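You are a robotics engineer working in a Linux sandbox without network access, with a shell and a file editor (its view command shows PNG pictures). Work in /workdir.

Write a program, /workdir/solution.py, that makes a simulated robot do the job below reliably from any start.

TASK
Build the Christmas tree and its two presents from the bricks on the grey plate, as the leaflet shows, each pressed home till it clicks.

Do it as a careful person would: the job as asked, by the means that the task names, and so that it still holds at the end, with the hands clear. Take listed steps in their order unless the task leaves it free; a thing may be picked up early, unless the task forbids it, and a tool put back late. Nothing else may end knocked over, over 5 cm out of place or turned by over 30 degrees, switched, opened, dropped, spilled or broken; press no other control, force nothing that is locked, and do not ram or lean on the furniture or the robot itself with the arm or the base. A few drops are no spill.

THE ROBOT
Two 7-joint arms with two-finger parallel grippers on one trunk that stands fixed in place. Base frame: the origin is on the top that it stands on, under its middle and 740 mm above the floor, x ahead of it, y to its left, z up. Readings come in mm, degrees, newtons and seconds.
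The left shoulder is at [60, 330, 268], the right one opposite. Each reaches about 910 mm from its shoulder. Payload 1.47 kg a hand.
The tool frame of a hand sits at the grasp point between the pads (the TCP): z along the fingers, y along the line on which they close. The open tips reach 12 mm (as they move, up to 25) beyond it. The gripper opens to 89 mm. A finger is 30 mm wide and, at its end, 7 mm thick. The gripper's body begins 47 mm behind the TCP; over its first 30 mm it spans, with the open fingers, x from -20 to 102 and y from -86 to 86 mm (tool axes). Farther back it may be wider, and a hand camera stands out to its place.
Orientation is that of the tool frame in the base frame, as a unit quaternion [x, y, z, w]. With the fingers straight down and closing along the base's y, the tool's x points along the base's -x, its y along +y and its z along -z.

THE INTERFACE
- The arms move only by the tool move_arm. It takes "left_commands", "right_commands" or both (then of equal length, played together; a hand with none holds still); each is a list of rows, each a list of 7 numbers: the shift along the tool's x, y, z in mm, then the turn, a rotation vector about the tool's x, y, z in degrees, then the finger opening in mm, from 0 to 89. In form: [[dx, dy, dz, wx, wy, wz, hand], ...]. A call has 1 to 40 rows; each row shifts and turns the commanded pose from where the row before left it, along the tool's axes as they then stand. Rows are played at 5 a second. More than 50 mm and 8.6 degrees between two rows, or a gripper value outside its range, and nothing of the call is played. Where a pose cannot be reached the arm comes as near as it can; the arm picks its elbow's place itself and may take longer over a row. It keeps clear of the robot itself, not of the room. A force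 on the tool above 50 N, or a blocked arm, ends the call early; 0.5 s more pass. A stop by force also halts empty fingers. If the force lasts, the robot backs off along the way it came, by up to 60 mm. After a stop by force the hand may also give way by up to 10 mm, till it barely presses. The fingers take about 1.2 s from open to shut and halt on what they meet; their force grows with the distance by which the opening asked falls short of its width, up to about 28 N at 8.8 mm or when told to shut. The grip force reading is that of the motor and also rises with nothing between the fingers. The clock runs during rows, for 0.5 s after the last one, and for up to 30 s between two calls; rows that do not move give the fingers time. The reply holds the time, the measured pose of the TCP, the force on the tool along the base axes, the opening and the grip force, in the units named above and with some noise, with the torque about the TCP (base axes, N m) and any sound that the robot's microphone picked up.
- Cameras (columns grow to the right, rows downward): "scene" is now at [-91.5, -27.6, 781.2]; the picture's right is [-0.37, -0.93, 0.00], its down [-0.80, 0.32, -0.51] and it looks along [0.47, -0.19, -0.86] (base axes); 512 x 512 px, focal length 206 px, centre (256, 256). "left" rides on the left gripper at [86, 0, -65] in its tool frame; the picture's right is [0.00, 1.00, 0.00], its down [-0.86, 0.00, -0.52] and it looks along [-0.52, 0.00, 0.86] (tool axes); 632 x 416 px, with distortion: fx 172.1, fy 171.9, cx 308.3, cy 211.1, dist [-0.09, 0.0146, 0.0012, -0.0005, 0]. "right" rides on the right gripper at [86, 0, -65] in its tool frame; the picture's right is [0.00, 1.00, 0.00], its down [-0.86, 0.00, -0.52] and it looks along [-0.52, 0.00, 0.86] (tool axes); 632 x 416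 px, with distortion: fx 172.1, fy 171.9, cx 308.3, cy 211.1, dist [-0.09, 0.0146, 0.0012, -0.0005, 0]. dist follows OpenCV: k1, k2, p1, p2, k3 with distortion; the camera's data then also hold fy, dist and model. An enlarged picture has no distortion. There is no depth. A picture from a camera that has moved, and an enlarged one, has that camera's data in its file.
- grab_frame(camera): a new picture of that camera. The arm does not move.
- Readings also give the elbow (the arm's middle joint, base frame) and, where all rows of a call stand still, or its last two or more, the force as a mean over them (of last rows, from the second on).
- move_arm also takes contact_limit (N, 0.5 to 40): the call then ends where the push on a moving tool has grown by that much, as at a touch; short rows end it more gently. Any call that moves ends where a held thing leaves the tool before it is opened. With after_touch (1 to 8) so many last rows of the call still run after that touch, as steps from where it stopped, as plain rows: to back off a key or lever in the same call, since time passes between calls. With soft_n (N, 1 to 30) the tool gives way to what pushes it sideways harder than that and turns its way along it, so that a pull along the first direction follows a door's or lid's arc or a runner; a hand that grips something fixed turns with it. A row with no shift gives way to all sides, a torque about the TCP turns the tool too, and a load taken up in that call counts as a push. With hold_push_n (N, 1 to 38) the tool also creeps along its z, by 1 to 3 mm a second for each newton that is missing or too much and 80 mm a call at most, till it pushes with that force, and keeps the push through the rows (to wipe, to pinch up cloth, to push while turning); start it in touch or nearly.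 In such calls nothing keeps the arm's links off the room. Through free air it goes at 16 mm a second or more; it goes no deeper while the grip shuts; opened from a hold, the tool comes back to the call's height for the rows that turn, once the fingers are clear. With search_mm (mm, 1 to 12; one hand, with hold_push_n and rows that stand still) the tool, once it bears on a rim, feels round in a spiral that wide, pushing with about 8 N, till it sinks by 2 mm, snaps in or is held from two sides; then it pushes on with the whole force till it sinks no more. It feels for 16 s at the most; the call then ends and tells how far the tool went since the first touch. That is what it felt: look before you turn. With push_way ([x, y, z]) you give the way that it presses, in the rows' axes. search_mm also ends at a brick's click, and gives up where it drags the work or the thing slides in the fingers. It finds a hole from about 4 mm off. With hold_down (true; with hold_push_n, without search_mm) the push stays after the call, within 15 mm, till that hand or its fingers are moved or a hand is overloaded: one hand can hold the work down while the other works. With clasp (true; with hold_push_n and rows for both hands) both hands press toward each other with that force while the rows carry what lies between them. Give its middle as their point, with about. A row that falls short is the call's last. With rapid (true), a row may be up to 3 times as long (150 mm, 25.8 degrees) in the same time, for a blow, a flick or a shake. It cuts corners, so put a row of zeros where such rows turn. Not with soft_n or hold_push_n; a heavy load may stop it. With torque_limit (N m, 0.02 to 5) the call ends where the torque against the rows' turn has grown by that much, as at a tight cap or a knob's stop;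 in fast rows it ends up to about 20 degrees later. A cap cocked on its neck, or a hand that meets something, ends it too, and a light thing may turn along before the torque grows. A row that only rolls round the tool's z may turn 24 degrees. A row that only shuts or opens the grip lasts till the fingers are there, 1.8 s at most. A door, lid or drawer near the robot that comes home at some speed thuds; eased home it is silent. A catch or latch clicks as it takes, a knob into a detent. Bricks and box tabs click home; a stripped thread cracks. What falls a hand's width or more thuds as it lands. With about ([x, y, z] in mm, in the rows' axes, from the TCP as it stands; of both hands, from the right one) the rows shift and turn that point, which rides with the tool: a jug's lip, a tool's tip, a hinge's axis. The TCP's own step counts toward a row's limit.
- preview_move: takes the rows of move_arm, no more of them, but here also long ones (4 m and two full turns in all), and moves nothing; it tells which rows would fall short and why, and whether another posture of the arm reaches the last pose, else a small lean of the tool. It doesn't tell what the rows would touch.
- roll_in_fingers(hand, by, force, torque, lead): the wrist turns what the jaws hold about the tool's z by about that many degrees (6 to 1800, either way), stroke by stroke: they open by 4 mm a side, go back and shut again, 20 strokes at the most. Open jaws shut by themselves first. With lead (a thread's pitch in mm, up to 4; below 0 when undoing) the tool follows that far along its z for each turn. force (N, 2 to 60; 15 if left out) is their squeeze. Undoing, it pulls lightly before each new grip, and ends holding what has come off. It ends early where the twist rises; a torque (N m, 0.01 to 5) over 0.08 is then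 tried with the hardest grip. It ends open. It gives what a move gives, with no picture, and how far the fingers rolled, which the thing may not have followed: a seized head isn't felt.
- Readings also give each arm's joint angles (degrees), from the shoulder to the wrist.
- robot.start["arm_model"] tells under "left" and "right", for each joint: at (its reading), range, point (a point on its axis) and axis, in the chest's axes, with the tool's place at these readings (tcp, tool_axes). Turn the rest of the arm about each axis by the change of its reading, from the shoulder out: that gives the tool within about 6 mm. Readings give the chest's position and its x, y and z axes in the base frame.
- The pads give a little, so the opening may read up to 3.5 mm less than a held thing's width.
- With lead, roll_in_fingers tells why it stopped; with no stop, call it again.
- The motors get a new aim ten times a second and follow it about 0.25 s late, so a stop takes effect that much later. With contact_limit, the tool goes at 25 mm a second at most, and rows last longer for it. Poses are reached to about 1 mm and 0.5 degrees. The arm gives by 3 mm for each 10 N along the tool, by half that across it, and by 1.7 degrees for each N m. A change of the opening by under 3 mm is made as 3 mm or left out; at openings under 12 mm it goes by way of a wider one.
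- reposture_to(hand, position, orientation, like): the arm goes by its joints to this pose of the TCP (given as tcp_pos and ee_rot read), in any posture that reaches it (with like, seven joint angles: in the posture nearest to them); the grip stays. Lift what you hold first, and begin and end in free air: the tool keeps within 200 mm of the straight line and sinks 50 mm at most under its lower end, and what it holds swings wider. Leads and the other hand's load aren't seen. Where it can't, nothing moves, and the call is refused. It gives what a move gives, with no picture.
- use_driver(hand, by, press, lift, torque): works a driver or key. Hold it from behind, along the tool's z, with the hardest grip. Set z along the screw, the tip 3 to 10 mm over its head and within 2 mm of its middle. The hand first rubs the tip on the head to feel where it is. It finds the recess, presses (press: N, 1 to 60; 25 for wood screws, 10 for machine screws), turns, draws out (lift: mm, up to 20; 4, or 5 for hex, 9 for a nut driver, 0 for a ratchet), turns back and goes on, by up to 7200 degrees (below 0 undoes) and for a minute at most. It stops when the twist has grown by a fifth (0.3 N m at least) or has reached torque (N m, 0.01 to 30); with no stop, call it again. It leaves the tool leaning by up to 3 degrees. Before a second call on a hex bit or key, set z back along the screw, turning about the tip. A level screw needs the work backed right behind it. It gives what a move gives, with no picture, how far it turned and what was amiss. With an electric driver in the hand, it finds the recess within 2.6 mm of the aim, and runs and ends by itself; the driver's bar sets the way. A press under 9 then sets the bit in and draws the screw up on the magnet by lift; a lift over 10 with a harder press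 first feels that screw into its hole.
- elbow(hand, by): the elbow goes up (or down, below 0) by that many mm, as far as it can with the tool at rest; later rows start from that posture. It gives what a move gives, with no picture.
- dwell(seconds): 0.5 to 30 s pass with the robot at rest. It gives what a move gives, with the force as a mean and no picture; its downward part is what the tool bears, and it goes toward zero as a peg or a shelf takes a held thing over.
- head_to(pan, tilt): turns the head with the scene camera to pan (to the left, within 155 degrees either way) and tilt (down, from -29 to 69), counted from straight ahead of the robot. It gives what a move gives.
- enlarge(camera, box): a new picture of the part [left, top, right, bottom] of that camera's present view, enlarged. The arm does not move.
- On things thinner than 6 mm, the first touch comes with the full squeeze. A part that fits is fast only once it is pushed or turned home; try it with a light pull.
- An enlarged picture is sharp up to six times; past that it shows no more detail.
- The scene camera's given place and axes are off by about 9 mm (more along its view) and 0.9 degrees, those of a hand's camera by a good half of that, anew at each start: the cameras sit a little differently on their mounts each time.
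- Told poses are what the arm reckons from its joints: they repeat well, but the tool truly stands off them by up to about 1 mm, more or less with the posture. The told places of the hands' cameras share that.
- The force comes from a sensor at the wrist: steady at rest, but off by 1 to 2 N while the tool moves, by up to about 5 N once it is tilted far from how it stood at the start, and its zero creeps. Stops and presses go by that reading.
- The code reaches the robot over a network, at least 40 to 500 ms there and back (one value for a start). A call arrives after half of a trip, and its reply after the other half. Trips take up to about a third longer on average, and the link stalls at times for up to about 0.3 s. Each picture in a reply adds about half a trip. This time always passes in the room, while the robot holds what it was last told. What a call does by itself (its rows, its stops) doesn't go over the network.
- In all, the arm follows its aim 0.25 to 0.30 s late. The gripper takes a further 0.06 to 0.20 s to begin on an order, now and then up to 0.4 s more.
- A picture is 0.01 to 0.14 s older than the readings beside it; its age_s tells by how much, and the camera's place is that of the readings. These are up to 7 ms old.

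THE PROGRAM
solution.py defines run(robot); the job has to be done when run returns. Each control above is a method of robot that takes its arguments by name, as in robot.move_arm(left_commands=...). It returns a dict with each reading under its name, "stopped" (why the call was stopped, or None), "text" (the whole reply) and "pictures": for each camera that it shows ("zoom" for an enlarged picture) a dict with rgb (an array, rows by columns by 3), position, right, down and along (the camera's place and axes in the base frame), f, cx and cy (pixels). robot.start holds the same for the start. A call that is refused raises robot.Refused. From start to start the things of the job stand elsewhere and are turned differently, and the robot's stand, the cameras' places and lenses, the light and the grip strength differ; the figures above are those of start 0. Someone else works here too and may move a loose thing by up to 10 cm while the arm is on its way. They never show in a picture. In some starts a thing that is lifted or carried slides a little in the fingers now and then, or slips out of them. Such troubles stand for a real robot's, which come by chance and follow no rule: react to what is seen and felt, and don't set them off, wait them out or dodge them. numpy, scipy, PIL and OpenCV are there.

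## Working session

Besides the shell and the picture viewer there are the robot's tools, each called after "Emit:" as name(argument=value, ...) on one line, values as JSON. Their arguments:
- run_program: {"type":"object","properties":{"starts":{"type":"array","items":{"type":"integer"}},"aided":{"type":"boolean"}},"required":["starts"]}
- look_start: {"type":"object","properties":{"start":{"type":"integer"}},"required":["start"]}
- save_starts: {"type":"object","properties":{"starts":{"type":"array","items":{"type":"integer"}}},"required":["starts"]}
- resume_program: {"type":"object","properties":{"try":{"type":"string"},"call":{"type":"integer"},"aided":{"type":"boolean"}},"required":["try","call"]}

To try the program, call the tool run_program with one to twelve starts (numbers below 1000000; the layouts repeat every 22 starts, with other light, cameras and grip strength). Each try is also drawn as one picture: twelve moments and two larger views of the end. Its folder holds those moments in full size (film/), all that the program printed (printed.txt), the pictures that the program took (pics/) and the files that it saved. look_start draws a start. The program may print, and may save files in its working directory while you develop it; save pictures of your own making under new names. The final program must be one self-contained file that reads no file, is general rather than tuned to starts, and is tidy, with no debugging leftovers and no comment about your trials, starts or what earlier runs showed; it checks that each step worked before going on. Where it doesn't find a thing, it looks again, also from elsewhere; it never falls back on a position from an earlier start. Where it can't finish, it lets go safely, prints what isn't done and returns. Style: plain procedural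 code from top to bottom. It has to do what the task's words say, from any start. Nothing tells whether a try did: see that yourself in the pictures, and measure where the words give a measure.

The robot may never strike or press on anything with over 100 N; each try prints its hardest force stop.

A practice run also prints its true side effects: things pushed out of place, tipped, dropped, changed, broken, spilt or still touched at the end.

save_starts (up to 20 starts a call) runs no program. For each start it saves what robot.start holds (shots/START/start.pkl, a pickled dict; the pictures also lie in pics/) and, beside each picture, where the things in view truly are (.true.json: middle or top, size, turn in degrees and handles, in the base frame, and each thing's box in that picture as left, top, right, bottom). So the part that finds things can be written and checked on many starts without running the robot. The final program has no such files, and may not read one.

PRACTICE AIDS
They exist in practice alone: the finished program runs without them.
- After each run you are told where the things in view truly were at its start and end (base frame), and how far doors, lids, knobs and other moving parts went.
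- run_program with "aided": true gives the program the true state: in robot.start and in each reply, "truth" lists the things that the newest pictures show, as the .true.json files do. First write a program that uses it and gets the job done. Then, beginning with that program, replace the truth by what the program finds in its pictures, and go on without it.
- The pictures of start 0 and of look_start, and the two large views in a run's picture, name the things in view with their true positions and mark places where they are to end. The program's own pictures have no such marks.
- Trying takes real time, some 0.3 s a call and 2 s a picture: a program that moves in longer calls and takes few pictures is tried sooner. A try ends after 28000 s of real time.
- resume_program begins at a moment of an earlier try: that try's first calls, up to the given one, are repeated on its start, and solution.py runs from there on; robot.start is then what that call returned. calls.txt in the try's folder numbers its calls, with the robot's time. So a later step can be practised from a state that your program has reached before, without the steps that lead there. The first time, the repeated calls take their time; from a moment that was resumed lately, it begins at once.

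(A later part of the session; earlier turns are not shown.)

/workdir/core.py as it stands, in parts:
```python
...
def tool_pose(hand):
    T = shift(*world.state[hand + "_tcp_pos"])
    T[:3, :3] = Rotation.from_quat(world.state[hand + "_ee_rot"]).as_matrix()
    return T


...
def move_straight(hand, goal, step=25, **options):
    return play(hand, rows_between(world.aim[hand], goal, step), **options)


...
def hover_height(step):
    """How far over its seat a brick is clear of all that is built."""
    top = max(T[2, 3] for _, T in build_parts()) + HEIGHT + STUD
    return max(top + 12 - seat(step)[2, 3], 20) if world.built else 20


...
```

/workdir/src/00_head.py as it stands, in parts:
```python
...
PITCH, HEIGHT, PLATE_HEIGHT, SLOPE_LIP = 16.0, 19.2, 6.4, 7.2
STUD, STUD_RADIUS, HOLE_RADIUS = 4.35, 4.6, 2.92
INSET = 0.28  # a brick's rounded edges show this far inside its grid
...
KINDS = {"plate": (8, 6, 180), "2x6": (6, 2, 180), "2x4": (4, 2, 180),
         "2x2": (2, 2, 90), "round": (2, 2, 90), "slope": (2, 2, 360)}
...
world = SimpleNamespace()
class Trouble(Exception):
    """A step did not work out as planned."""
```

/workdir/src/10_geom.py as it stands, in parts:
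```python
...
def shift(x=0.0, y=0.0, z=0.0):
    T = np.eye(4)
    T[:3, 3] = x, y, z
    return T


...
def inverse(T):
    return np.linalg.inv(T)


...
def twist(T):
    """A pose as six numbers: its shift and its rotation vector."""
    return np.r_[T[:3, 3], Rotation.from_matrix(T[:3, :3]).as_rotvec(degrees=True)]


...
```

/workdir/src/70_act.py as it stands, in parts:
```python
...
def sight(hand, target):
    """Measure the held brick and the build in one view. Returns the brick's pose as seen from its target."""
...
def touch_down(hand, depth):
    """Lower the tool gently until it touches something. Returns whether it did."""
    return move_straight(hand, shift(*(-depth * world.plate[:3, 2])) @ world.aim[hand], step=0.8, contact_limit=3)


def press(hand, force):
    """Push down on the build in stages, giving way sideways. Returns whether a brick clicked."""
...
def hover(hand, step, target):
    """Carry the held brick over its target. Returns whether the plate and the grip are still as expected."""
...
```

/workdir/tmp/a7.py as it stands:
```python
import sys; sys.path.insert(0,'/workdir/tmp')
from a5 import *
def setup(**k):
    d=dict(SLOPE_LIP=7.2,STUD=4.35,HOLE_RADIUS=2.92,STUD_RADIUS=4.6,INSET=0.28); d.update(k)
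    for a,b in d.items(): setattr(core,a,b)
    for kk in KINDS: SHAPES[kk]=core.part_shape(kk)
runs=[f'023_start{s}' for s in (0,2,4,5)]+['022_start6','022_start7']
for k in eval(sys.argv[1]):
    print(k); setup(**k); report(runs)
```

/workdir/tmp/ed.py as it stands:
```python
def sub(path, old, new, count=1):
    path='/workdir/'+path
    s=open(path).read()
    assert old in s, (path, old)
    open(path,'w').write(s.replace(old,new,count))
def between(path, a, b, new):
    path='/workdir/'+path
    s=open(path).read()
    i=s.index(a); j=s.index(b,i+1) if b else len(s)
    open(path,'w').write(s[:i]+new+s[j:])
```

```bash
cd /workdir && cat src/55_survey.py src/60_plan.py
```

```text
# ---------------------------------------------------------------- finding the board, the leaflet and the plate

def find_board_and_leaflet():
    """Find both roughly with the head's camera, turning the head until they are in view."""
    for head in (None, (0, 55), (-25, 55), (25, 55)):
        if head:
            world.state = world.robot.head_to(pan=head[0], tilt=head[1])
        view = make_view(world.robot.grab_frame(camera="scene")["pictures"]["scene"], "scene")
        maps, freedom = evidence(view, 2), (30, 30, 10, 1, 1, 5)
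        poses = [shift(500) @ shift(*p) @ turn(z=angle) for p in grid(160, 320, 160) for angle in range(0, 180, 3)]
        found = search(view, SHAPES["board"], poses, grid(80, 80, 13), maps, colour_mask(view, "mat"))
        board, match = best_fit(view, SHAPES["board"], found, freedom, 15)
        if match < 0.65:
            continue
        poses = [levelled(board, 0) @ turn(z=side) @ shift(0, 330) @ shift(*p) @ turn(z=angle)
                 for side in (0, 180) for p in grid(240, 0, 120) for angle in range(-45, 46, 3)]
        found = search(view, SHAPES["leaflet"], poses, grid(100, 100, 10), maps, colour_mask(view, "card"))
        leaflet, match = best_fit(view, SHAPES["leaflet"], found, freedom, 12)
        if match > 0.55:
            world.board, world.leaflet = levelled(board, 0), levelled(leaflet, 0)
            if (inverse(world.board) @ world.leaflet)[1, 3] < 0:  # the board's y shall point to the leaflet
                world.board = world.board @ turn(z=180)
            return
    raise Trouble("the board and the leaflet were not found")


def find_again(view, name, T, colour):
    """The level pose of the board or the leaflet near where it was, or that pose if it can't be made out."""
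    poses = [T @ turn(z=angle) for angle in np.arange(-12, 13, 1.5)]
    maps = evidence(view, 4 * pixels_per_mm(view, T))
    found = search(view, SHAPES[name], poses, grid(110, 110, 5), maps, colour_mask(view, colour))
    seen, match = best_fit(view, SHAPES[name], found, (20, 20, 6, 0.7, 0.7, 3), 8)
    return levelled(seen, 0) if match > 0.5 else T


def search_build(view, T, radius, angles, others=NOTHING, ceiling=np.inf):
    """Search for the plate, with what is built on it, within this radius of a pose and at these turns from it."""
    shape = build_shape(ceiling)
    maps = evidence(view, 1.8 * pixels_per_mm(view, T))
    mask = np.max([colour_mask(view, colour) for colour in {"grey"} | {step[0] for step in world.built}], axis=0)
    found = search(view, shape, [T @ turn(z=angle) for angle in angles], grid(radius, radius, 2.7), maps, mask)
    return best_fit(view, shape, found, (8, 8, 10, 2, 2, 4), 3.5, others)


def find_plate(hand, view):
    """Look closely at each grey patch of this view until one of them is the plate."""
    for blob in sorted(blobs(view, "grey")[:5], key=lambda blob: -inside_board(blob.place).min()):
        T, match = search_build(look(hand, around(blob.place + [0, 0, 50], 120, 110)),
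                                shift(*blob.place[:2], BOARD[2]), 50, range(0, 360 if world.built else 180, 3))
        if match > 0.5:
            return T
    raise Trouble("the plate was not found")


def solve_mount(sights, plate):
    """The camera's correction and the plate's pose that best explain several sights of the plate.

    A sight is the camera's told pose and the plate's pose as seen from it.
    """
    marks = rectangle(60, 44, 8)

    def misses(v):
        correction, T = untwist(v[:6]), plate @ untwist(v[6:])
        lying = np.arctan((apply(T, marks)[:, 2] - 8 - BOARD[2]) / 3) * 3  # the plate most likely lies on the board
        seen = [apply(inverse(told @ correction) @ T, marks) - apply(pose, marks) for told, pose in sights]
        return np.r_[v[:3] / 12, v[3:6] / 1.2, lying, np.ravel(seen) / 0.5]

    v = least_squares(misses, np.zeros(12)).x
    return untwist(v[:6]), plate @ untwist(v[6:])


def calibrate(hand):
    """Work out how a hand's camera sits on its mount from views of the plate from several sides."""
    top = apply(world.plate, build_shape().corners)[:, 2].max()
    tools = np.array([shift(*world.plate[:2, 3], top) @ turn(z=angle) @ FINGERS_DOWN @ turn(y=pitch) @ shift(z=-back)
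                      for back in (120, 200) for pitch in (15, 0, 30, 45) for angle in range(0, 360, 15)])
    joints, fine = reachable(hand, tools, hand_spheres(89), 25)
    sights, left_to_try = [], list(np.flatnonzero(fine))
    while left_to_try and len(sights) < 4:
        goal = min(left_to_try, key=lambda i: 10 * (i // 24) + abs(joints[i, 6] - (100, 0, -100, 50)[len(sights)]))
        left_to_try.remove(goal)
        travel(hand, joints[goal])
        view = look(hand, apply(world.plate, build_shape().corners * [1.25, 1.3, 1]))
        T, match = search_build(view, world.plate, 22, (-4, -2, 0, 2, 4))
        if match > 0.6:
            sights.append((view.told, inverse(view.pose) @ T))
            world.correction[hand], world.plate = solve_mount(sights, T)
        elif len(left_to_try) < fine.sum() - 6:
            break
    if len(sights) < 3:
        raise Trouble(f"the {hand} camera did not get enough views of the plate")
    world.calibrated.add(hand)


def overlook(along, across):
    """Take the nearer hand high over this place on the board, with its camera facing the leaflet."""
    over = world.board @ shift(along, across, 300) @ turn(z=-90) @ FINGERS_DOWN
    for hand in sorted(HANDS, key=lambda h: (h not in world.calibrated, np.linalg.norm(SHOULDERS[h] - over[:3, 3]))):
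        park(other(hand))
        joints, fine = reachable(hand, over, hand_spheres(89), 20)
        if fine[0] and not world.held[hand]:
            set_gap(hand, 89)
            travel(hand, joints[0])
            return hand
    return None


def survey():
    """Find everything afresh from above, from more places as long as something is missing."""
    world.loose, plate_found = [], False
    for along, across in ((0, -50), (-180, -50), (180, -50), (0, -150), (-90, 30), (90, 30), (0, -50)):
        try:
            hand = overlook(along, across)
            if hand is None:
                continue
            view = look(hand, apply(world.board, rectangle(380, 200, 0)))
            world.board = find_again(view, "board", world.board, "mat")
            world.leaflet = find_again(look(hand, apply(world.leaflet, CARD * 1.15)), "leaflet", world.leaflet, "card")
            if not plate_found:
                world.plate, plate_found = find_plate(hand, view), True
            if hand not in world.calibrated:
                calibrate(hand)
                return survey()
        except Trouble as trouble:
            print(f"While looking around: {trouble}.")
            continue
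        for end in (-1, 1):
            view = look(hand, apply(world.board @ shift(end * 250), rectangle(300, 260, 10)))
            for colour in BRICK_COLOURS:
                for blob in blobs(view, colour):
                    if any(np.linalg.norm(blob.place - still.place) < 20 for still in blobs(view, colour)):
                        update_bricks(look(hand, around(blob.place, 70)))
        if not missing_bricks():
            return
    if not plate_found:
        raise Trouble("the plate was not found")


# ---------------------------------------------------------------- planning how to hold a brick

PAD = np.array(list(itertools.product(np.arange(-15, 16, 3), [0], np.arange(-25.5, 0, 3))), float)
LOOK_BACK = 60  # the hand looks at a brick from this far before it takes it


def closing_frames(brick):
    """Frames in a brick's middle whose y is a line on which the fingers can close, and whose z points up."""
    x, y, z = brick.pose[:3, :3].T
    upright = tilt(brick.pose) < 45
    axes = [y] if brick.kind == "slope" else [y, x]
    if abs(z[2]) < 0.7:
        axes = [np.cross(z, UP)] if brick.kind == "round" else axes + [z]
    for axis in axes:
        for side in (1, -1) * int(abs(axis[2]) < 0.7):
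            across = side * axis / np.linalg.norm(axis)
            along = np.cross(across, z if upright else UP)
            frame = shift(*middle(brick.pose))
            frame[:3, :3] = np.c_[along, across, np.cross(along, across)]
            frame[:3, ::2] /= np.linalg.norm(along)
            yield frame


def grasps(brick, plain):
    """Ways to grasp a brick, best first. Plain ones stand square and nearly straight on it."""
    options = []
    for frame in closing_frames(brick):
        corners = apply(inverse(frame) @ brick.pose, SHAPES[brick.kind].corners)
        low, high = corners.min(0), corners.max(0)
        width = high[1] - low[1]
        if width > (40 if plain else 70):
            continue
        pitches, skews = ((0, 12, -12), (0,)) if plain else ((0, 15, -15, 30, -30, 45, -45, 55), (0, 12, -12, 22, -22))
        slides = np.array([0, 3, -3, 6, -6, 10, -10] + [20, -20] * int(high[0] > 25 and not plain))
        for pitch, skew, slide, rise in itertools.product(pitches, skews, slides, (8, 11) if plain else (4, 8, 11)):
            lean = np.radians(pitch)
            height = max(low[2] + rise - 3 * bool(pitch and plain) + 16 * abs(np.sin(lean)), high[2] - 24)
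            tips = (frame @ shift(slide + 8 * np.sin(2 * lean), (low[1] + high[1]) / 2, height) @ turn(z=skew)
                    @ FINGERS_DOWN @ turn(y=pitch))
            overlap = 9 * np.sum(depth_outside(apply(inverse(brick.pose) @ tips, PAD), SHAPES[brick.kind].solids[:1]) < 0)
            span = width + 2 * max(high[0] + abs(slide), 16) * np.sin(np.radians(abs(skew)))
            for play_, cost in ((16, 0), (8, 3)):
                if overlap > 90 and span + play_ <= 89:
                    cost += (abs(pitch) / 4 + abs(skew) + abs(slide) / 3 + abs(rise - 8) + (width > 40) * 4
                             + max(0, 200 - overlap) / 20)
                    tool = tips @ shift(z=-tip_reach(width))
                    grip = inverse(tool) @ frame @ turn(z=skew) @ inverse(frame) @ brick.pose
                    options.append(SimpleNamespace(tool=tool, grip=grip, width=width, gap=round(span + play_), cost=cost))
    return sorted(options, key=lambda option: option.cost)


def free_grasps(hand, brick, options):
    """Those of the options that this hand can look at, approach and take, with the postures to look from."""
    free = []
    for gap in {option.gap for option in options}:
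        some = [option for option in options if option.gap == gap and not any(
            hand == who and np.abs(twist(inverse(tool) @ option.tool)).max() < 7 for who, tool in world.shunned)]
        if some:
            tools = np.array([option.tool for option in some])
            spheres = np.r_[hand_spheres(gap), hand_spheres(some[0].width)]
            low, fine = reachable(hand, tools, spheres, 1.5, brick)
            fine &= hand_room(tools @ shift(z=-15), spheres, obstacles(brick)) > 1.5
            high = np.zeros_like(low)
            high[fine], fine[fine] = reachable(hand, tools[fine] @ shift(z=-LOOK_BACK), spheres, 8)
            fine &= np.abs(high - low).max(1) < 40
            free += [(option.cost + np.abs(q - joint_angles(hand)).max() / 100 + max(0, abs(q[6]) - 140) / 10, option, q)
                     for option, q, ok in zip(some, high, fine) if ok]
    return [(option, q) for _, option, q in sorted(free, key=lambda item: item[0])]


def hover_height(step):
    """How far over its seat a brick is clear of all that is built."""
    top = max(T[2, 3] for _, T in build_parts()) + HEIGHT + STUD
    return max(top + 12 - seat(step)[2, 3], 20) if world.built else 20


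def plan_place(hand, step, grip, margin, lenient):
    """The pose on the plate for a brick held with this grip, or None if the hand can't press it in there."""
    closing = np.abs(grip[1, :2])
    if tilt(grip @ FINGERS_DOWN) > 20 or (closing.max() if KINDS[step[1]][2] == 90 else closing[1]) < 0.95:
        return None
    seats = np.array([seat(step) @ turn(z=angle) for angle in range(0, 360, KINDS[step[1]][2])])
    tools = world.plate @ seats @ inverse(grip)
    spheres = np.r_[hand_spheres(32), hand_spheres(40)]
    joints, fine = reachable(hand, tools, spheres, margin)
    top = apply(seat(step), rectangle(10, 10, HEIGHT + STUD))
    blind = np.array([hidden(top, eye[:3, 3], bodies(build_parts())).any()
                      for eye in seats @ inverse(grip) @ world.mount[hand]])
    fine &= lenient | ~blind
    for share in (1 / 3, 2 / 3, 1):
        if fine.any():
            fine[fine] = reachable(hand, shift(z=share * hover_height(step)) @ tools[fine], spheres, margin)[1]
    if not fine.any():
        return None
    room = np.minimum(hand_room(tools, spheres[spheres[:, 3] > 0], obstacles()), 12)
    cost = np.maximum(np.abs(joints[:, 6]), 130) + abs(joints[:, 6] - joint_angles(hand)[6]) / 10 - 5 * room
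    return seats[np.argmin(np.where(fine, cost + 200 * blind, np.inf))]


def disorder(kind, T):
    """How many quarter turns in the hand a brick that lies like this is from standing upright."""
    up = T[2, :3]
    if up[2] > 0.7:
        return 0
    if up[2] < -0.7:
        return 3
    return 2 if abs(up[1]) > 0.7 and kind in ("2x6", "slope") else 1


def resting_poses(kind, grip, spheres, limit):
    """The ways to set a held brick down at height zero with less disorder than the limit, best first.

    A limit above 3 takes it as it hangs, as low as the fingers allow.
    """
    lies = [np.eye(4), turn(y=-90), turn(x=90), turn(x=-90)] + [turn(y=90)] * (kind != "slope")
    lies = sorted((lie for lie in lies if disorder(kind, lie) < limit), key=lambda lie: disorder(kind, lie))
    for lie in lies if limit <= 3 else [FINGERS_DOWN @ turn(*twist(grip)[3:])]:
        rest = set_down(kind, lie @ shift(z=-HEIGHT / 2), 0)
        tool = rest @ inverse(grip)
        lowest = (apply(tool, spheres[:, :3])[:, 2] - spheres[:, 3]).min()
        if tilt(tool @ FINGERS_DOWN) < 62 and (lowest > 1 or limit > 3):
            yield shift(z=max(0, 1 - lowest)) @ rest


def plan_put_down(hand, kind, grip, near, limit):
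    """A free place near this one to put a held brick down, lying with less disorder than the limit."""
    spheres = np.r_[hand_spheres(32), hand_spheres(46), hand_spheres(80)[:30:5]]
    for rest in resting_poses(kind, grip, spheres, limit):
        spots = apply(world.board, grid(BOARD[0] - 50, BOARD[1] - 45, 22) + BOARD[2] * UP)
        blocks = np.concatenate([moved(T, SHAPES[part].block) for part, T in known_parts()])
        room = depth_outside(spots + 4 * UP, blocks) - np.linalg.norm(SHAPES[kind].half)
        cost = (np.linalg.norm(spots - near, axis=1) / 4 + np.linalg.norm(spots - world.plate[:3, 3], axis=1)
                - 4 * np.minimum(room, 35) + 1000 * (room < 8))
        poses = np.array([shift(*spot) @ turn(z=angle) @ rest
                          for spot in spots[np.argsort(cost)[:np.clip(np.sum(room >= 8), 1, 30)]]
                          for angle in range(0, 360, 30)])
        tools = poses @ inverse(grip)
        joints, fine = reachable(hand, tools, spheres, 0.9)
        for away in (shift(z=45) @ tools, tools @ shift(z=-LOOK_BACK)):
            fine[fine] = reachable(hand, away[fine], spheres, 8)[1]
        if fine.any():
            cost = (np.arange(len(poses)) // 12 + np.abs(joints - joint_angles(hand)).max(1) / 20
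                    + np.abs(joints[:, 6]) / 40)
            return poses[np.argmin(np.where(fine, cost, np.inf))]
    return None


def nearer_hands():
    return sorted(HANDS, key=lambda hand: np.linalg.norm(SHOULDERS[hand] - world.plate[:3, 3]))


def plan_pick(bricks, step, lenient):
    """The hand, brick, grasp and posture to look from: straight for the step if possible, else to put it down anew.

    Unless lenient, it rather regrasps than use the farther hand or lose sight of the seat.
    """
    ways = sorted(itertools.product(nearer_hands(), (True, False)), key=lambda way: lenient and not way[1])
    for (hand, direct), brick in itertools.product(ways, bricks):
        if direct and (not belongs(brick, step) or tilt(brick.pose) > 45):
            continue
        limit = max(1, disorder(brick.kind, brick.pose))
        for grasp, joints in free_grasps(hand, brick, grasps(brick, direct))[:400]:
            if (plan_place(hand, step, grasp.grip, 2.5, lenient) if direct else
                    plan_put_down(hand, brick.kind, grasp.grip, middle(brick.pose), limit)) is not None:
                return SimpleNamespace(hand=hand, brick=brick, grasp=grasp, joints=joints, limit=limit)
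    return None
```

```bash
cd /workdir && cat src/70_act.py src/80_run.py; cat devlog.py; cat stat.sh lg.sh seated.sh tmp/ed.py tmp/dl.py
```

```text
# ---------------------------------------------------------------- picking, putting down and pressing in

def look_at_held(hand, also=np.zeros((0, 3))):
    """A view of the held brick and of these points. The grip is measured in it."""
    held = world.held[hand]
    shape = SHAPES[held.kind]
    view = look(hand, np.r_[apply(tool_pose(hand) @ held.grip, shape.corners * 1.3 - 3 * UP), also])
    axes = np.abs(held.grip[:3, :3])  # flat between the pads, it can only slide along them and turn in their plane
    freedom, others = np.r_[(3, 1, 3) @ axes, (0.05, 0.7, 0.7) @ axes], bodies(known_parts()[1:])
    T, match = fit_edges(view, shape, view.tool @ held.grip, freedom, 2, others)
    if match < 0.68:
        pivot = view.tool @ shift(z=18)
        poses = [pivot @ turn(y=angle) @ shift(z=-18) @ held.grip for angle in range(-60, 61, 6)]
        offsets = grid(20, 16, 2)[:, [0, 2, 1]] @ view.tool[:3, :3].T
        maps = evidence(view, 1.4 * pixels_per_mm(view, T))
        found = search(view, shape, poses, offsets, maps, colour_mask(view, held.colour) | colour_mask(view, "glare"))
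        slid, better = best_fit(view, shape, found, (3, 3, 3, 4, 4, 4), 2.5, others)
        if better > match + 0.08:
            T, match = slid, better
    if match < 0.5:
        raise Trouble("the brick is not seen between the fingers")
    held.grip = inverse(view.tool) @ T
    return view


def pick(plan):
    """Take the brick, lift it and see how it sits in the fingers."""
    hand, grasp = plan.hand, plan.grasp
    set_gap(hand, grasp.gap)
    if move_straight(hand, grasp.tool @ shift(z=-22)) or move_straight(hand, grasp.tool, contact_limit=6):
        raise Trouble("the fingers met something beside the brick")
    if np.abs(twist(inverse(grasp.tool) @ tool_pose(hand))).max() > 3:
        raise Trouble("the hand did not get to the brick")
    set_gap(hand, 0)
    if abs(world.state[hand + "_finger_gap"] - grasp.width + 1) > 4:
        raise Trouble("the fingers did not close on the brick")
    world.loose = [brick for brick in world.loose if brick is not plan.brick]
    world.held[hand] = SimpleNamespace(colour=plan.brick.colour, kind=plan.brick.kind, grip=grasp.grip, limit=plan.limit)
    lift = shift(z=45) @ tool_pose(hand) if tilt(grasp.tool @ FINGERS_DOWN) < 20 else shift(z=20) @ tool_pose(hand) @ shift(z=-40)
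    if move_straight(hand, lift, step=15):
        raise Trouble(f"lifting the brick failed: {world.state['stopped']}")
    look_at_held(hand)


def approach(step, lenient):
    """Bring a hand to the step's brick, or to one in its way, and return the plan that holds for how it lies now."""
    seen_from = None
    for _ in range(5):
        bricks = sorted(world.loose, key=lambda b: apart(b.pose, world.plate if seen_from is None else seen_from))
        wanted = [brick for brick in bricks if belongs(brick, step)]
        if not wanted:
            raise Trouble("it is not in sight")
        beside = sorted((b for b in bricks if not belongs(b, step) and apart(b.pose, wanted[0].pose) < 90),
                        key=lambda b: apart(b.pose, wanted[0].pose))
        plan = plan_pick(wanted, step, lenient) or plan_pick(beside, step, lenient)
        if plan is None:
            raise Trouble("no hand can take it")
        hand, look_from = plan.hand, plan.grasp.tool @ shift(z=-LOOK_BACK)
        if seen_from is not None and np.abs(twist(inverse(look_from) @ tool_pose(hand))).max() < 12:
            return plan
        park(other(hand))
        if hand not in world.calibrated:
            calibrate(hand)
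        set_gap(hand, plan.grasp.gap)
        try:
            travel(hand, plan.joints)
        except Trouble:
            world.shunned.append((hand, plan.grasp.tool))
            raise
        seen_from = plan.brick.pose
        update_bricks(look(hand, around(middle(seen_from), SHAPES[plan.brick.kind].half[0] + 50)))
        if any(missing == step[:2] for missing in missing_bricks()):
            update_bricks(look(hand, around(middle(seen_from), 160)))
    raise Trouble("it keeps turning up elsewhere")


def carry(hand, pose):
    """Take the held brick to this pose."""
    joints, fine = reachable(hand, pose @ inverse(world.held[hand].grip), hand_spheres(32), 0)
    if not fine[0]:
        raise Trouble("the arm can't carry the brick there")
    travel(hand, joints[0])


def let_go(hand):
    """Open the fingers a little and draw them back."""
    set_gap(hand, min(89, round(world.state[hand + "_finger_gap"]) + 9))
    world.held[hand] = None
    move_straight(hand, tool_pose(hand) @ shift(z=-35))


def put_down(hand):
    """Set the held brick down on a free part of the board, as near to upright as it can be."""
    held = world.held[hand]
    for limit in (held.limit, 3, 4):
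        pose = plan_put_down(hand, held.kind, held.grip, tool_pose(hand)[:3, 3], limit)
        if pose is not None:
            break
    else:
        raise Trouble("there is no place to put the brick down")
    carry(hand, shift(z=45) @ pose)
    look_at_held(hand)
    if not move_straight(hand, shift(z=8) @ pose @ inverse(held.grip), contact_limit=8):
        move_straight(hand, shift(z=-3) @ pose @ inverse(held.grip), step=1.5, contact_limit=3)
    let_go(hand)
    world.loose.append(SimpleNamespace(colour=held.colour, kind=held.kind, pose=pose))


def fit_build(view, others, radius=12):
    """Find the plate, and what is built on it up to the next brick's top, within this radius of where it was."""
    ceiling = seat(STEPS[len(world.built)])[2, 3] + HEIGHT + STUD + 1
    fit = fit_edges(view, build_shape(ceiling), world.plate, (4, 4, 2, 0.3, 0.3, 3), 3, others)
    if fit[1] < 0.74:
        angles = np.linspace(-1, 1, 1 + 2 * (radius // 12 + 3)) * (radius / 5 + 6)
        fit = max(fit, search_build(view, world.plate, radius, angles, others, ceiling), key=lambda fit: fit[1])
    if fit[1] < 0.58:
        raise Trouble("the plate is not where it was")
    world.plate = fit[0]


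def sight(hand, target):
    """Measure the held brick and the build in one view. Returns the brick's pose as seen from its target."""
    held, corners = world.held[hand], build_shape().corners
    beneath = corners[corners[:, 2] > target[2, 3] - 42]
    beneath = np.clip(beneath, target[:3, 3] - 60, target[:3, 3] + [60, 60, 25])
    view = look_at_held(hand, apply(world.plate, beneath))
    brick = view.tool @ held.grip
    fit_build(view, np.r_[moved(brick, SHAPES[held.kind].solids), loose_bodies()])
    return inverse(world.plate @ target) @ brick


def locate_build(hand, step):
    """Make sure where the plate is, in a view of all of it, with the step's brick in the hand or on its seat."""
    held, shape = world.held[hand], SHAPES[step[1]]
    corners = np.r_[build_shape().corners * [1.3, 1.4, 1], apply(seat(step), shape.corners * 1.4)]
    view = look(hand, apply(world.plate, corners))
    brick = view.tool @ held.grip if held else world.plate @ seat(step) @ shift(z=1)
    others = np.r_[moved(brick, shape.solids), loose_bodies()]
    try:
        fit_build(view, others)
    except Trouble:  # someone may have moved it
        view = look(hand, np.r_[around(world.plate[:3, 3], 190), apply(world.plate, corners)])
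        fit_build(view, others, 115)
    return view


def touch_down(hand, depth):
    """Lower the tool gently until it touches something. Returns whether it did."""
    return move_straight(hand, shift(*(-depth * world.plate[:3, 2])) @ world.aim[hand], step=0.8, contact_limit=3)


def press(hand, force):
    """Push down on the build in stages, giving way sideways. Returns whether a brick clicked."""
    start = tool_pose(hand)
    for share in (0.3, 0.6, 0.85, 1):
        down = -world.plate[:3, 2] @ tool_pose(hand)[:3, :3]
        stopped = play(hand, np.zeros((8, 6)), hold_push_n=share * force, soft_n=1, push_way=down.tolist())
        clicked = "click" in str(world.state.get("heard"))
        if clicked or stopped or start[2, 3] - tool_pose(hand)[2, 3] > STUD + 2:
            break
    relax(hand)
    return clicked


def line_up(hand, target, height):
    """Bring the held brick to this height over its target, and correct it by eye until it hangs true."""
    held = world.held[hand]
    wanted = target @ shift(2 * (held.kind == "slope"), 0, height)  # a slope comes down clear of its neighbour
    for _ in range(4):
        goal = world.plate @ wanted @ inverse(held.grip)
        if move_straight(hand, goal, contact_limit=8):
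            raise Trouble("the brick met something on its way down")
        sight(hand, target)
        if np.abs(twist(inverse(world.plate @ wanted) @ goal @ held.grip)).max() < 1:
            return


def press_held(hand, target):
    """Find the studs with the held brick and press it onto them. Returns whether it clicked home."""
    held, caught, misjudged = world.held[hand], False, np.zeros(2)
    for nudge in ((0, 0), (0, 0), (0.7, 0), (-0.7, 0), (0, 0.7), (0, -0.7), (1.3, 0), (-1.3, 0)):
        if not caught:
            line_up(hand, target, 7)
            move_straight(hand, world.plate @ target @ shift(*(misjudged + nudge), 6) @ inverse(held.grip))
        touch_down(hand, 9)
        if press(hand, 28):
            world.plate = tool_pose(hand) @ held.grip @ inverse(target)
            return sight(hand, target)[2, 3] < 1.2
        height = sight(hand, target)[2, 3]
        if height < 2.9 or caught:
            return False
        # It stands on the studs, so any other height is an error in depth, along the camera's line of sight.
        eye = (inverse(world.plate @ target) @ tool_pose(hand) @ world.mount[hand])[:3, 3]
        misjudged = np.clip(eye[:2] / eye[2] * (height - STUD + 0.3), -1, 1)
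        move_straight(hand, shift(z=3) @ tool_pose(hand))
        caught = sight(hand, target)[2, 3] < height + 1  # the plate has come along
    raise Trouble("it does not go onto its studs")


def hover(hand, step, target):
    """Carry the held brick over its target. Returns whether the plate and the grip are still as expected."""
    held, pose = world.held[hand], world.plate @ target @ shift(z=hover_height(step))
    tool = pose @ inverse(held.grip)
    carry(hand, pose)
    locate_build(hand, step)
    sight(hand, target)
    needed = world.plate @ target @ shift(z=hover_height(step)) @ inverse(held.grip)
    return np.abs(twist(inverse(tool) @ needed)).max() < 4


def place(hand, step, target):
    """Lower the held brick to its target, press it on and let go of it. Returns whether it clicked home."""
    if hover_height(step) > 25:  # it has neighbours to pass
        line_up(hand, target, hover_height(step))
    clicked = press_held(hand, target)
    let_go(hand)
    return clicked


def height_over_seat(view, step):
    """How high this step's brick sits over its seat in this view, or None if it is not there."""
    colour, shape, T = step[0], SHAPES[step[1]], world.plate @ seat(step)
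    others = np.r_[bodies((kind, world.plate @ at) for kind, at in build_parts()), loose_bodies()]
    fits = [fit_edges(view, shape, T @ shift(z=z), (0.3, 0.3, 2, 2, 2, 1), 1.2, others) for z in (0, 3)]
    seen, match = max(fits, key=lambda fit: fit[1])
    off = inverse(T) @ seen
    covered = silhouette(view, apply(seen, shape.corners)) > 0
    if match > 0.6 and apart(off, np.eye(4)) < 1.5 and colour_mask(view, colour)[covered].mean() > 0.3:
        return apply(off, rectangle(*shape.half, 0))[:, 2].max()
    return None


def press_from_above(hand, step):
    """Press a brick that sits on its studs home with the finger tips. Returns whether it clicked."""
    tips = np.array([world.plate @ seat(step) @ shift(z=HEIGHT + 2 * STUD + 5) @ turn(z=angle) @ FINGERS_DOWN
                     for angle in (0, 180)])
    tools = tips @ shift(z=-tip_reach(9))
    joints, fine = reachable(hand, shift(z=20) @ tools, hand_spheres(44), 3)
    if not fine.any():
        raise Trouble("the finger tips can't get on top of the brick")
    best = np.argmin(np.where(fine, np.abs(joints - joint_angles(hand)).max(1), np.inf))
    travel(hand, joints[best])
    set_gap(hand, 9)
    move_straight(hand, tools[best], contact_limit=6)
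    touch_down(hand, 13)
    clicked = press(hand, 38)
    move_straight(hand, shift(z=25) @ tools[best])
    set_gap(hand, 44)
    return clicked


def finish(hand, step, clicked):
    """Check that a brick which was let go is home, and press it again if it is not."""
    for _ in range(3):
        height = height_over_seat(locate_build(hand, step), step)
        if clicked and (height is None or height < 2) or height is not None and height < 1:
            world.built.append(step)
            return
        if height is None:
            break
        clicked = press_from_above(hand, step)
    raise Trouble("the brick is not home")
# ---------------------------------------------------------------- the job from start to end

def turn_plate_well():
    """The plate looks the same from both sides. Choose the front from which every brick has the board under it."""
    def support(T):
        return min(30, inside_board(np.array([apply(T, seat(step)[:3, 3]) for step in STEPS])).min())

    world.plate = max((world.plate, world.plate @ turn(z=180)),
                      key=lambda T: support(T) + 0.01 * T[:3, 1] @ world.board[:3, 1])


def sits_on_seat(brick, step):
    off = inverse(world.plate @ seat(step)) @ brick.pose
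    symmetry = KINDS[brick.kind][2]
    return (belongs(brick, step) and np.linalg.norm(off[:3, 3] - [0, 0, 2]) < 4 and tilt(off) < 10
            and abs((heading(off) + symmetry / 2) % symmetry - symmetry / 2) < 5)


def build_step(step):
    """Fetch the step's brick, regrasp it until it is held well, and press it in."""
    if any(sits_on_seat(brick, step) for brick in world.loose):
        world.loose = [brick for brick in world.loose if not sits_on_seat(brick, step)]
        hand = next(hand for hand in nearer_hands() if hand in world.calibrated)
        park(other(hand))
        finish(hand, step, press_from_above(hand, step))
        return
    hand = None
    for round_ in range(8):
        if hand is None or world.held[hand] is None:
            plan = approach(step, round_ > 0)
            pick(plan)
            hand = plan.hand
        held = world.held[hand]
        target = plan_place(hand, step, held.grip, 1, round_ > 0) if belongs(held, step) else None
        if target is None:
            put_down(hand)
        elif hover(hand, step, target):
            finish(hand, step, place(hand, step, target))
            return
    raise Trouble("it could not be taken squarely")


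def back_off():
    """After trouble: raise the hands, and put down what they still hold."""
    for hand in HANDS:
        if world.held[hand] and world.state[hand + "_finger_gap"] < 12:
            world.held[hand] = None
        if hand_room(tool_pose(hand), carried_spheres(hand), obstacles())[0] < 30:
            if not world.held[hand]:
                set_gap(hand, max(44, min(89, round(world.state[hand + "_finger_gap"]) + 4)))
            move_straight(hand, shift(z=20) @ tool_pose(hand) @ shift(z=-35))
        if world.held[hand]:
            put_down(hand)


def attempt(what, action, *arguments):
    """Run an action. Returns whether it went well; if not, says what went wrong."""
    try:
        action(*arguments)
    except (Trouble, world.robot.Refused) as trouble:
        print(f"Trouble with {what}: {trouble}.")
        return False
    return True


def set_out():
    """Raise the hands out of the head camera's view, and find everything."""
    for hand in HANDS:
        move_straight(hand, shift(z=max(0, 430 - tool_pose(hand)[2, 3])) @ tool_pose(hand))
    find_board_and_leaflet()
    world.plate = world.board  # until the plate is found
    for hand in HANDS:
        park(hand)
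    survey()
    turn_plate_well()


def run(robot):
    world.robot, world.state, world.lenses = robot, robot.start, robot.start["pictures"]
    world.mount = {hand: inverse(tool_pose(hand)) @ told_pose(world.lenses[hand]) for hand in HANDS}
    world.correction = {camera: np.eye(4) for camera in (*HANDS, "scene")}
    world.aim = {hand: tool_pose(hand) for hand in HANDS}
    world.gap, world.held = {hand: 89 for hand in HANDS}, {hand: None for hand in HANDS}
    world.built, world.loose, world.shunned, world.calibrated = [], [], [], set()
    if not attempt("finding the things", set_out):
        print("Nothing is built.")
        return
    for step in STEPS:
        for _ in range(5):
            if attempt(f"the {step[0]} {step[1]} brick", build_step, step):
                break
            attempt("backing off", back_off) or attempt("backing off", back_off)
            attempt("looking around", survey)
        else:
            break
    for hand in HANDS:
        attempt(f"parking the {hand} arm", park, hand)
    for colour, kind, *_ in STEPS[len(world.built):]:
        print(f"Not built in: the {colour} {kind} brick.")


# ---- development only: tracing
import pickle, time, traceback, os, builtins
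np.set_printoptions(precision=2, suppress=True, linewidth=200)
LOG = open('log.txt', 'w') if not globals().get('NOLOG') else None
def log(*a):
    builtins.print(f"{world.state.get('t', 0):6.1f} #{world.robot.n}", *a, file=LOG, flush=True)
def print(*a):
    builtins.print(*a); log('PRINT', *a)
class Proxy:
    def __init__(s, r): s.r = r; s.n = 0; s.start = r.start; s.Refused = r.Refused
    def __getattr__(s, k):
        f = getattr(s.r, k)
        def g(**a):
            s.n += 1
            o = f(**a)
            if k == 'enlarge':
                pickle.dump(dict(pic=o['pictures']['zoom'], hand=a['camera'], truth=o.get('truth'), world=snapshot()), open(f'v{s.n:04d}.pkl', 'wb'))
            elif (o.get('stopped') and 'as much as was asked' not in o['stopped']) or o.get('heard'):
                log('   ', k, {x: y for x, y in a.items() if 'commands' not in x and x in ('hold_push_n', 'search_mm', 'contact_limit')}, 'stopped:', o.get('stopped'), 'heard:', o.get('heard'), {x: y for x, y in o.items() if 'went' in x or 'search' in x or 'felt' in x}, [o[h + '_ft_force'] for h in HANDS if h + '_commands' in a])
            return o
        return g
def snapshot():
    w = {k: v for k, v in vars(world).items() if k not in ('robot', 'lenses', 'state')}
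    w['state'] = {k: v for k, v in world.state.items() if k not in ('pictures', 'arm_model')}
    return w
def P(T): return np.r_[T[:3, 3], heading(T), tilt(T)].round(1)
def trace(name, show):
    f = globals()[name]
    def g(*a, **k):
        t = time.process_time()
        try: r = f(*a, **k)
        except Trouble as e:
            log(name, 'TROUBLE', e); raise
        s = show(r, *a, **k)
        if s is not None: log(name, s, f'({time.process_time() - t:.1f}s)')
        return r
    globals()[name] = g
LAST = []
def _fit(r, view, shape, *a, **k):
    LAST.append(round(r[1], 2))
trace('fit_edges', _fit)
trace('find_board_and_leaflet', lambda r: f'{P(world.board)} {P(world.leaflet)}')
trace('find_again', lambda r, v, n, T, c: f'{n} {P(r)} {max(LAST[-6:])}')
trace('search_build', lambda r, *a, **k: f'{P(r[0]) if r[1] else None} {r[1]:.2f}')
trace('calibrate', lambda r, h: f'{h} {twist(world.correction[h])} {P(world.plate)}')
trace('identify', lambda r, v, b, l, s: f'{b.colour} {b.place.round()} {b.area:.0f} {l.start} {s} -> ' + (f'{r.kind} {P(r.pose)} {r.match:.2f}' if r.match else 'none'))
trace('survey', lambda r: f'{len(world.loose)} missing {dict(missing_bricks())}')
trace('plan_pick', lambda r, b, s, a: 'None' if r is None else f'{r.hand} {r.brick.colour} {r.brick.kind} {P(r.brick.pose)} grip {twist(r.grasp.grip @ FINGERS_DOWN)} gap {r.grasp.gap} cost {r.grasp.cost:.1f} q {r.joints.round()}')
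trace('look_at_held', lambda r, h, *a: f'{twist(world.held[h].grip @ FINGERS_DOWN)} {LAST[-1]} gap {world.state[h + "_finger_gap"]}' if not a else None)
trace('sight', lambda r, h, t: f'off {twist(r)} m {LAST[-2:]} grip {twist(world.held[h].grip @ FINGERS_DOWN)} plate {P(world.plate)}')
trace('height_over_seat', lambda r, v, s: f'{r} {LAST[-2:]}')
trace('press_held', lambda r, *a: f'{r}')
trace('press_from_above', lambda r, *a: f'{r}')
trace('locate_build', lambda r, h, s: f'{P(world.plate)} {LAST[-1]}')
trace('put_down', lambda r, h: f'{P(world.loose[-1].pose)}')
trace('touch_down', lambda r, h, d: f'{bool(r)} {twist(inverse(world.plate @ seat(STEPS[len(world.built)])) @ tool_pose(h) @ world.held[h].grip) if world.held[h] else None}')
trace('press', lambda r, h, f: f'{f} click {r} grip force {world.state[h + "_gripper_force"]}')
trace('hover', lambda r, *a: None if r else 'NOT AS EXPECTED')
trace('build_step', lambda r, s: f'DONE {s[:2]}')
_run = run
def run(robot):
    _run(Proxy(robot))
#!/bin/bash
# per run: troubles, failed presses, put-downs, hovers
for r in "$@"; do echo "$r: presses $(grep -c ' press 28' runs/$r/log.txt) unclicked $(grep -c ' press 28 click False' runs/$r/log.txt) above $(grep -c ' press 38' runs/$r/log.txt) putdowns $(grep -c ' put_down \[' runs/$r/log.txt) hover $(grep -c 'NOT AS' runs/$r/log.txt) calib $(grep -c ' calibrate' runs/$r/log.txt) done $(grep -c 'DONE' runs/$r/log.txt) end $(tail -1 runs/$r/log.txt | awk '{print $1}')"; grep -E "PRINT|stopped: [^N]|heard: [^cN]" runs/$r/log.txt | sed -e 's/  */ /g' | cut -c1-170; done
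#!/bin/bash
# lg.sh run from_call [to_call]
awk -v a=${2:-0} -v b=${3:-99999} '{n=substr($2,2)+0; if (n>=a && n<=b) print}' runs/$1/log.txt | grep -v "${4:-find_again}" | sed -e 's/  */ /g' -e 's/ ([0-9.]*s)$//' | cut -c1-220
#!/bin/bash
for r in "$@"; do echo $r; grep -A1 "press 28" runs/$r/log.txt | grep -v "^--" | sed -e 's/  */ /g' -e 's/ plate .*//' -e 's/grip force.*//' | paste - - | cut -c1-170; done
def sub(path, old, new, count=1):
    path='/workdir/'+path
    s=open(path).read()
    assert old in s, (path, old)
    open(path,'w').write(s.replace(old,new,count))
def between(path, a, b, new):
    path='/workdir/'+path
    s=open(path).read()
    i=s.index(a); j=s.index(b,i+1) if b else len(s)
    open(path,'w').write(s[:i]+new+s[j:])
import sys,pickle,cv2,numpy as np
sys.path.insert(0,'/workdir'); sys.path.insert(0,'/workdir/tmp')
from mont import mont
def D(s): return pickle.load(open(f'/workdir/data/{s}.pkl','rb'))
def bgr(p): return np.ascontiguousarray(p['rgb'][:,:,::-1])
def tag(d,t): return [e for e in d['log'] if e['tag']==t]
from core import *
np.set_printoptions(precision=2, suppress=True, linewidth=170)
NAMES={'two-by-four':'2x4','two-by-six':'2x6','sloped':'slope','round':'round','two-by-two':'2x2'}
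def kind_of(name): return next(v for k,v in NAMES.items() if k in name)
def truth_of(things):
    w=SimpleNamespace(loose=[])
    for t in things:
        T=shift(t['centre'][0],t['centre'][1],t['foot_top_z'][0])@turn(z=t['yaw'])
        if 'leaflet' in t['name']: w.leaflet=T
        elif 'board' in t['name']: w.board=T
        elif 'plate' in t['name']: w.plate=T
        else: w.loose.append(SimpleNamespace(colour=t['name'].split()[0],kind=kind_of(t['name']),pose=shift(*t['centre'])@turn(z=t['yaw'])@shift(z=-11.7),tilt=t['tilt'],centre=np.array(t['centre']),yaw=t['yaw']))
    if (inverse(w.leaflet)@w.board)[1,3]>0: w.leaflet=w.leaflet@turn(z=180)
    return w
def told(P):
    T=np.eye(4); T[:3,:3]=np.c_[P['right'],P['down'],P['along']]; T[:3,3]=P['position']; return T
def pix(P,X):
    c=apply(inverse(told(P)),X).reshape(-1,3)
    uv,_=cv2.projectPoints(c,np.zeros(3),np.zeros(3),np.array([[P['f'],0,P['cx']],[0,P.get('fy',P['f']),P['cy']],[0,0,1]]),P.get('dist',np.zeros(5)))
    return uv.reshape(-1,2)
world.correction={c:np.eye(4) for c in ('left','right','scene')}
def V(e):
    world.state=e['state']; return make_view(e['pic'],e['hand'] or 'scene')
def draw(view,shape,T,img=None,col=(0,255,255),others=None,k=1):
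    if img is None: img=cv2.resize(np.ascontiguousarray(view.smooth[:,:,::-1]).astype(np.uint8),None,fx=k,fy=k,interpolation=cv2.INTER_CUBIC)
    p,w=seen_edges(view,shape,T,others,most=5000)
    for u in (project(view,apply(T,p))+0.5)*k-0.5: cv2.circle(img,(int(u[0]*16),int(u[1]*16)),14,col,-1,cv2.LINE_AA,4)
    return img
```

```bash
cd /workdir && cat > tmp/e30.py <<'EOF'
import sys; sys.path.insert(0,'/workdir/tmp')
from ed import *
sub('src/00_head.py','4.35, 4.6, 2.92','4.1, 4.6, 2.92')
sub('src/70_act.py','(0.05, 0.7, 0.7) @ axes','(0.15, 0.7, 0.7) @ axes')
sub('src/70_act.py','if better > match + 0.08:','if better > max(match + 0.08, 0.66):')
between('src/70_act.py','def line_up(','def hover(','''def leans_on_neighbour(step):
    """Whether a step's brick stands back to back with one that is built already."""
    return step[1] == "slope" and any(built[4] == step[4] for built in world.built)


def line_up(hand, step, target, height):
    """Bring the held brick to this height over its target, and correct it by eye until it hangs true."""
    held = world.held[hand]
    wanted = target @ shift(2 * leans_on_neighbour(step), 0, height)  # it comes down clear of the neighbour
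    for _ in range(4):
        goal = world.plate @ wanted @ inverse(held.grip)
        if move_straight(hand, goal, contact_limit=8):
            raise Trouble("the brick met something on its way down")
        sight(hand, target)
        if np.abs(twist(inverse(world.plate @ wanted) @ goal @ held.grip)).max() < 1:
            return


def press_held(hand, step, target):
    """Find the studs with the held brick and press it onto them. Returns whether it clicked home."""
    held, caught, misjudged = world.held[hand], False, np.zeros(2)
    snug = np.array([-0.5 * leans_on_neighbour(step), 0])  # the neighbour's side guides it
    for nudge in ((0, 0), (0, 0), (0.7, 0), (-0.7, 0), (0, 0.7), (0, -0.7), (1.3, 0), (-1.3, 0)):
        if not caught:
            line_up(hand, step, target, 7)
            move_straight(hand, world.plate @ target @ shift(*(snug + misjudged + nudge), 6) @ inverse(held.grip))
        touch_down(hand, 9)
        if press(hand, 28 if KINDS[held.kind][0] > 2 else 24):
            world.plate = tool_pose(hand) @ held.grip @ inverse(target)
            return sight(hand, target)[2, 3] < 1.2
        height = sight(hand, target)[2, 3]
        if height < 2.9 or caught:
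            return False
        # It stands on the studs, so any other height is an error in depth, along the camera's line of sight.
        eye = (inverse(world.plate @ target) @ tool_pose(hand) @ world.mount[hand])[:3, 3]
        misjudged = np.clip(eye[:2] / eye[2] * (height - STUD), -1, 1)
        move_straight(hand, shift(z=3) @ tool_pose(hand))
        caught = sight(hand, target)[2, 3] < height + 1  # the plate has come along
    raise Trouble("it does not go onto its studs")


''')
sub('src/70_act.py','''        line_up(hand, target, hover_height(step))
    clicked = press_held(hand, target)''','''        line_up(hand, step, target, hover_height(step))
    clicked = press_held(hand, step, target)''')
sub('src/70_act.py','for angle in (0, 180)])','for angle in range(0, 360, 180 if step[1] == "slope" else 90)])')
sub('src/70_act.py','(height is None or height < 2)','(height is None or height < 2.6)')
EOF
python3 tmp/e30.py && sed -i "s/grep -c ' press 28' /grep -c ' press 2[48]' /; s/' press 28 click False'/' press 2[48] click False'/" stat.sh && sed -i 's/"press 28"/"press 2[48]"/' seated.sh && python3 build.py devlog.py && python3 -c "import solution" && cat tmp/a5.py && sed -i 's/press 28/press 2/' tmp/a5.py tmp/a7.py; git -C /workdir status 2>&1 | head -2
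```

```text
# replay the sights of each episode with the present code; print the seated offset
import sys; sys.path.insert(0,'/workdir/tmp')
from a1 import *
def replay(e):
    grip=plate=None; out=[]
    for n in [e['first']]+e['sights']:
        d,view=load(e['run'],n); hand=d['hand']; step=STEPS[len(world.built)]
        core.look=lambda h,p: view
        if grip is not None: world.held[hand].grip=grip
        if n==e['first']: core.look_at_held(hand); grip=world.held[hand].grip; continue
        if plate is not None and n!=e['seated']: world.plate=plate
        target=min((seat(step)@turn(z=a) for a in range(0,360,90)),key=lambda S:np.abs(twist(inverse(world.plate@S)@view.tool@grip)[3:]).max())
        M.clear(); off=core.sight(hand,target); grip=world.held[hand].grip; plate=world.plate
        if n==e['seated']:
            F=target.copy(); F[:3,:3]=(inverse(world.plate)@levelled(view.tool@FINGERS_DOWN,0))[:3,:3]
            lab=step[1]+('+' if grip[0,0]>0 else '-')*(step[1]=='slope')+('P' if len(world.built)>9 else '')
            return lab,twist(inverse(F)@target@off@inverse(target)@F),M[0],M[-1],n
M=[]; fe=core.fit_edges
def fe2(*a,**k):
    r=fe(*a,**k); M.append(r[1]); return r
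core.fit_edges=fe2
def report(runs,verbose=()):
    R=[]
    for run in runs:
        for e in episodes(run):
            r=replay(e); R.append(r)
            if r[0] in verbose: print(run,r[4],r[0],r[1],round(r[2],2),round(r[3],2))
    for lab in sorted({r[0] for r in R}):
        A=np.array([r[1] for r in R if r[0]==lab]); print('  ',lab.ljust(7),len(A),A.mean(0),A.std(0), np.mean([r[2:4] for r in R if r[0]==lab],0))
if __name__=='__main__': report(sys.argv[1:],('2x2P',))
bash: line 173: git: command not found
```

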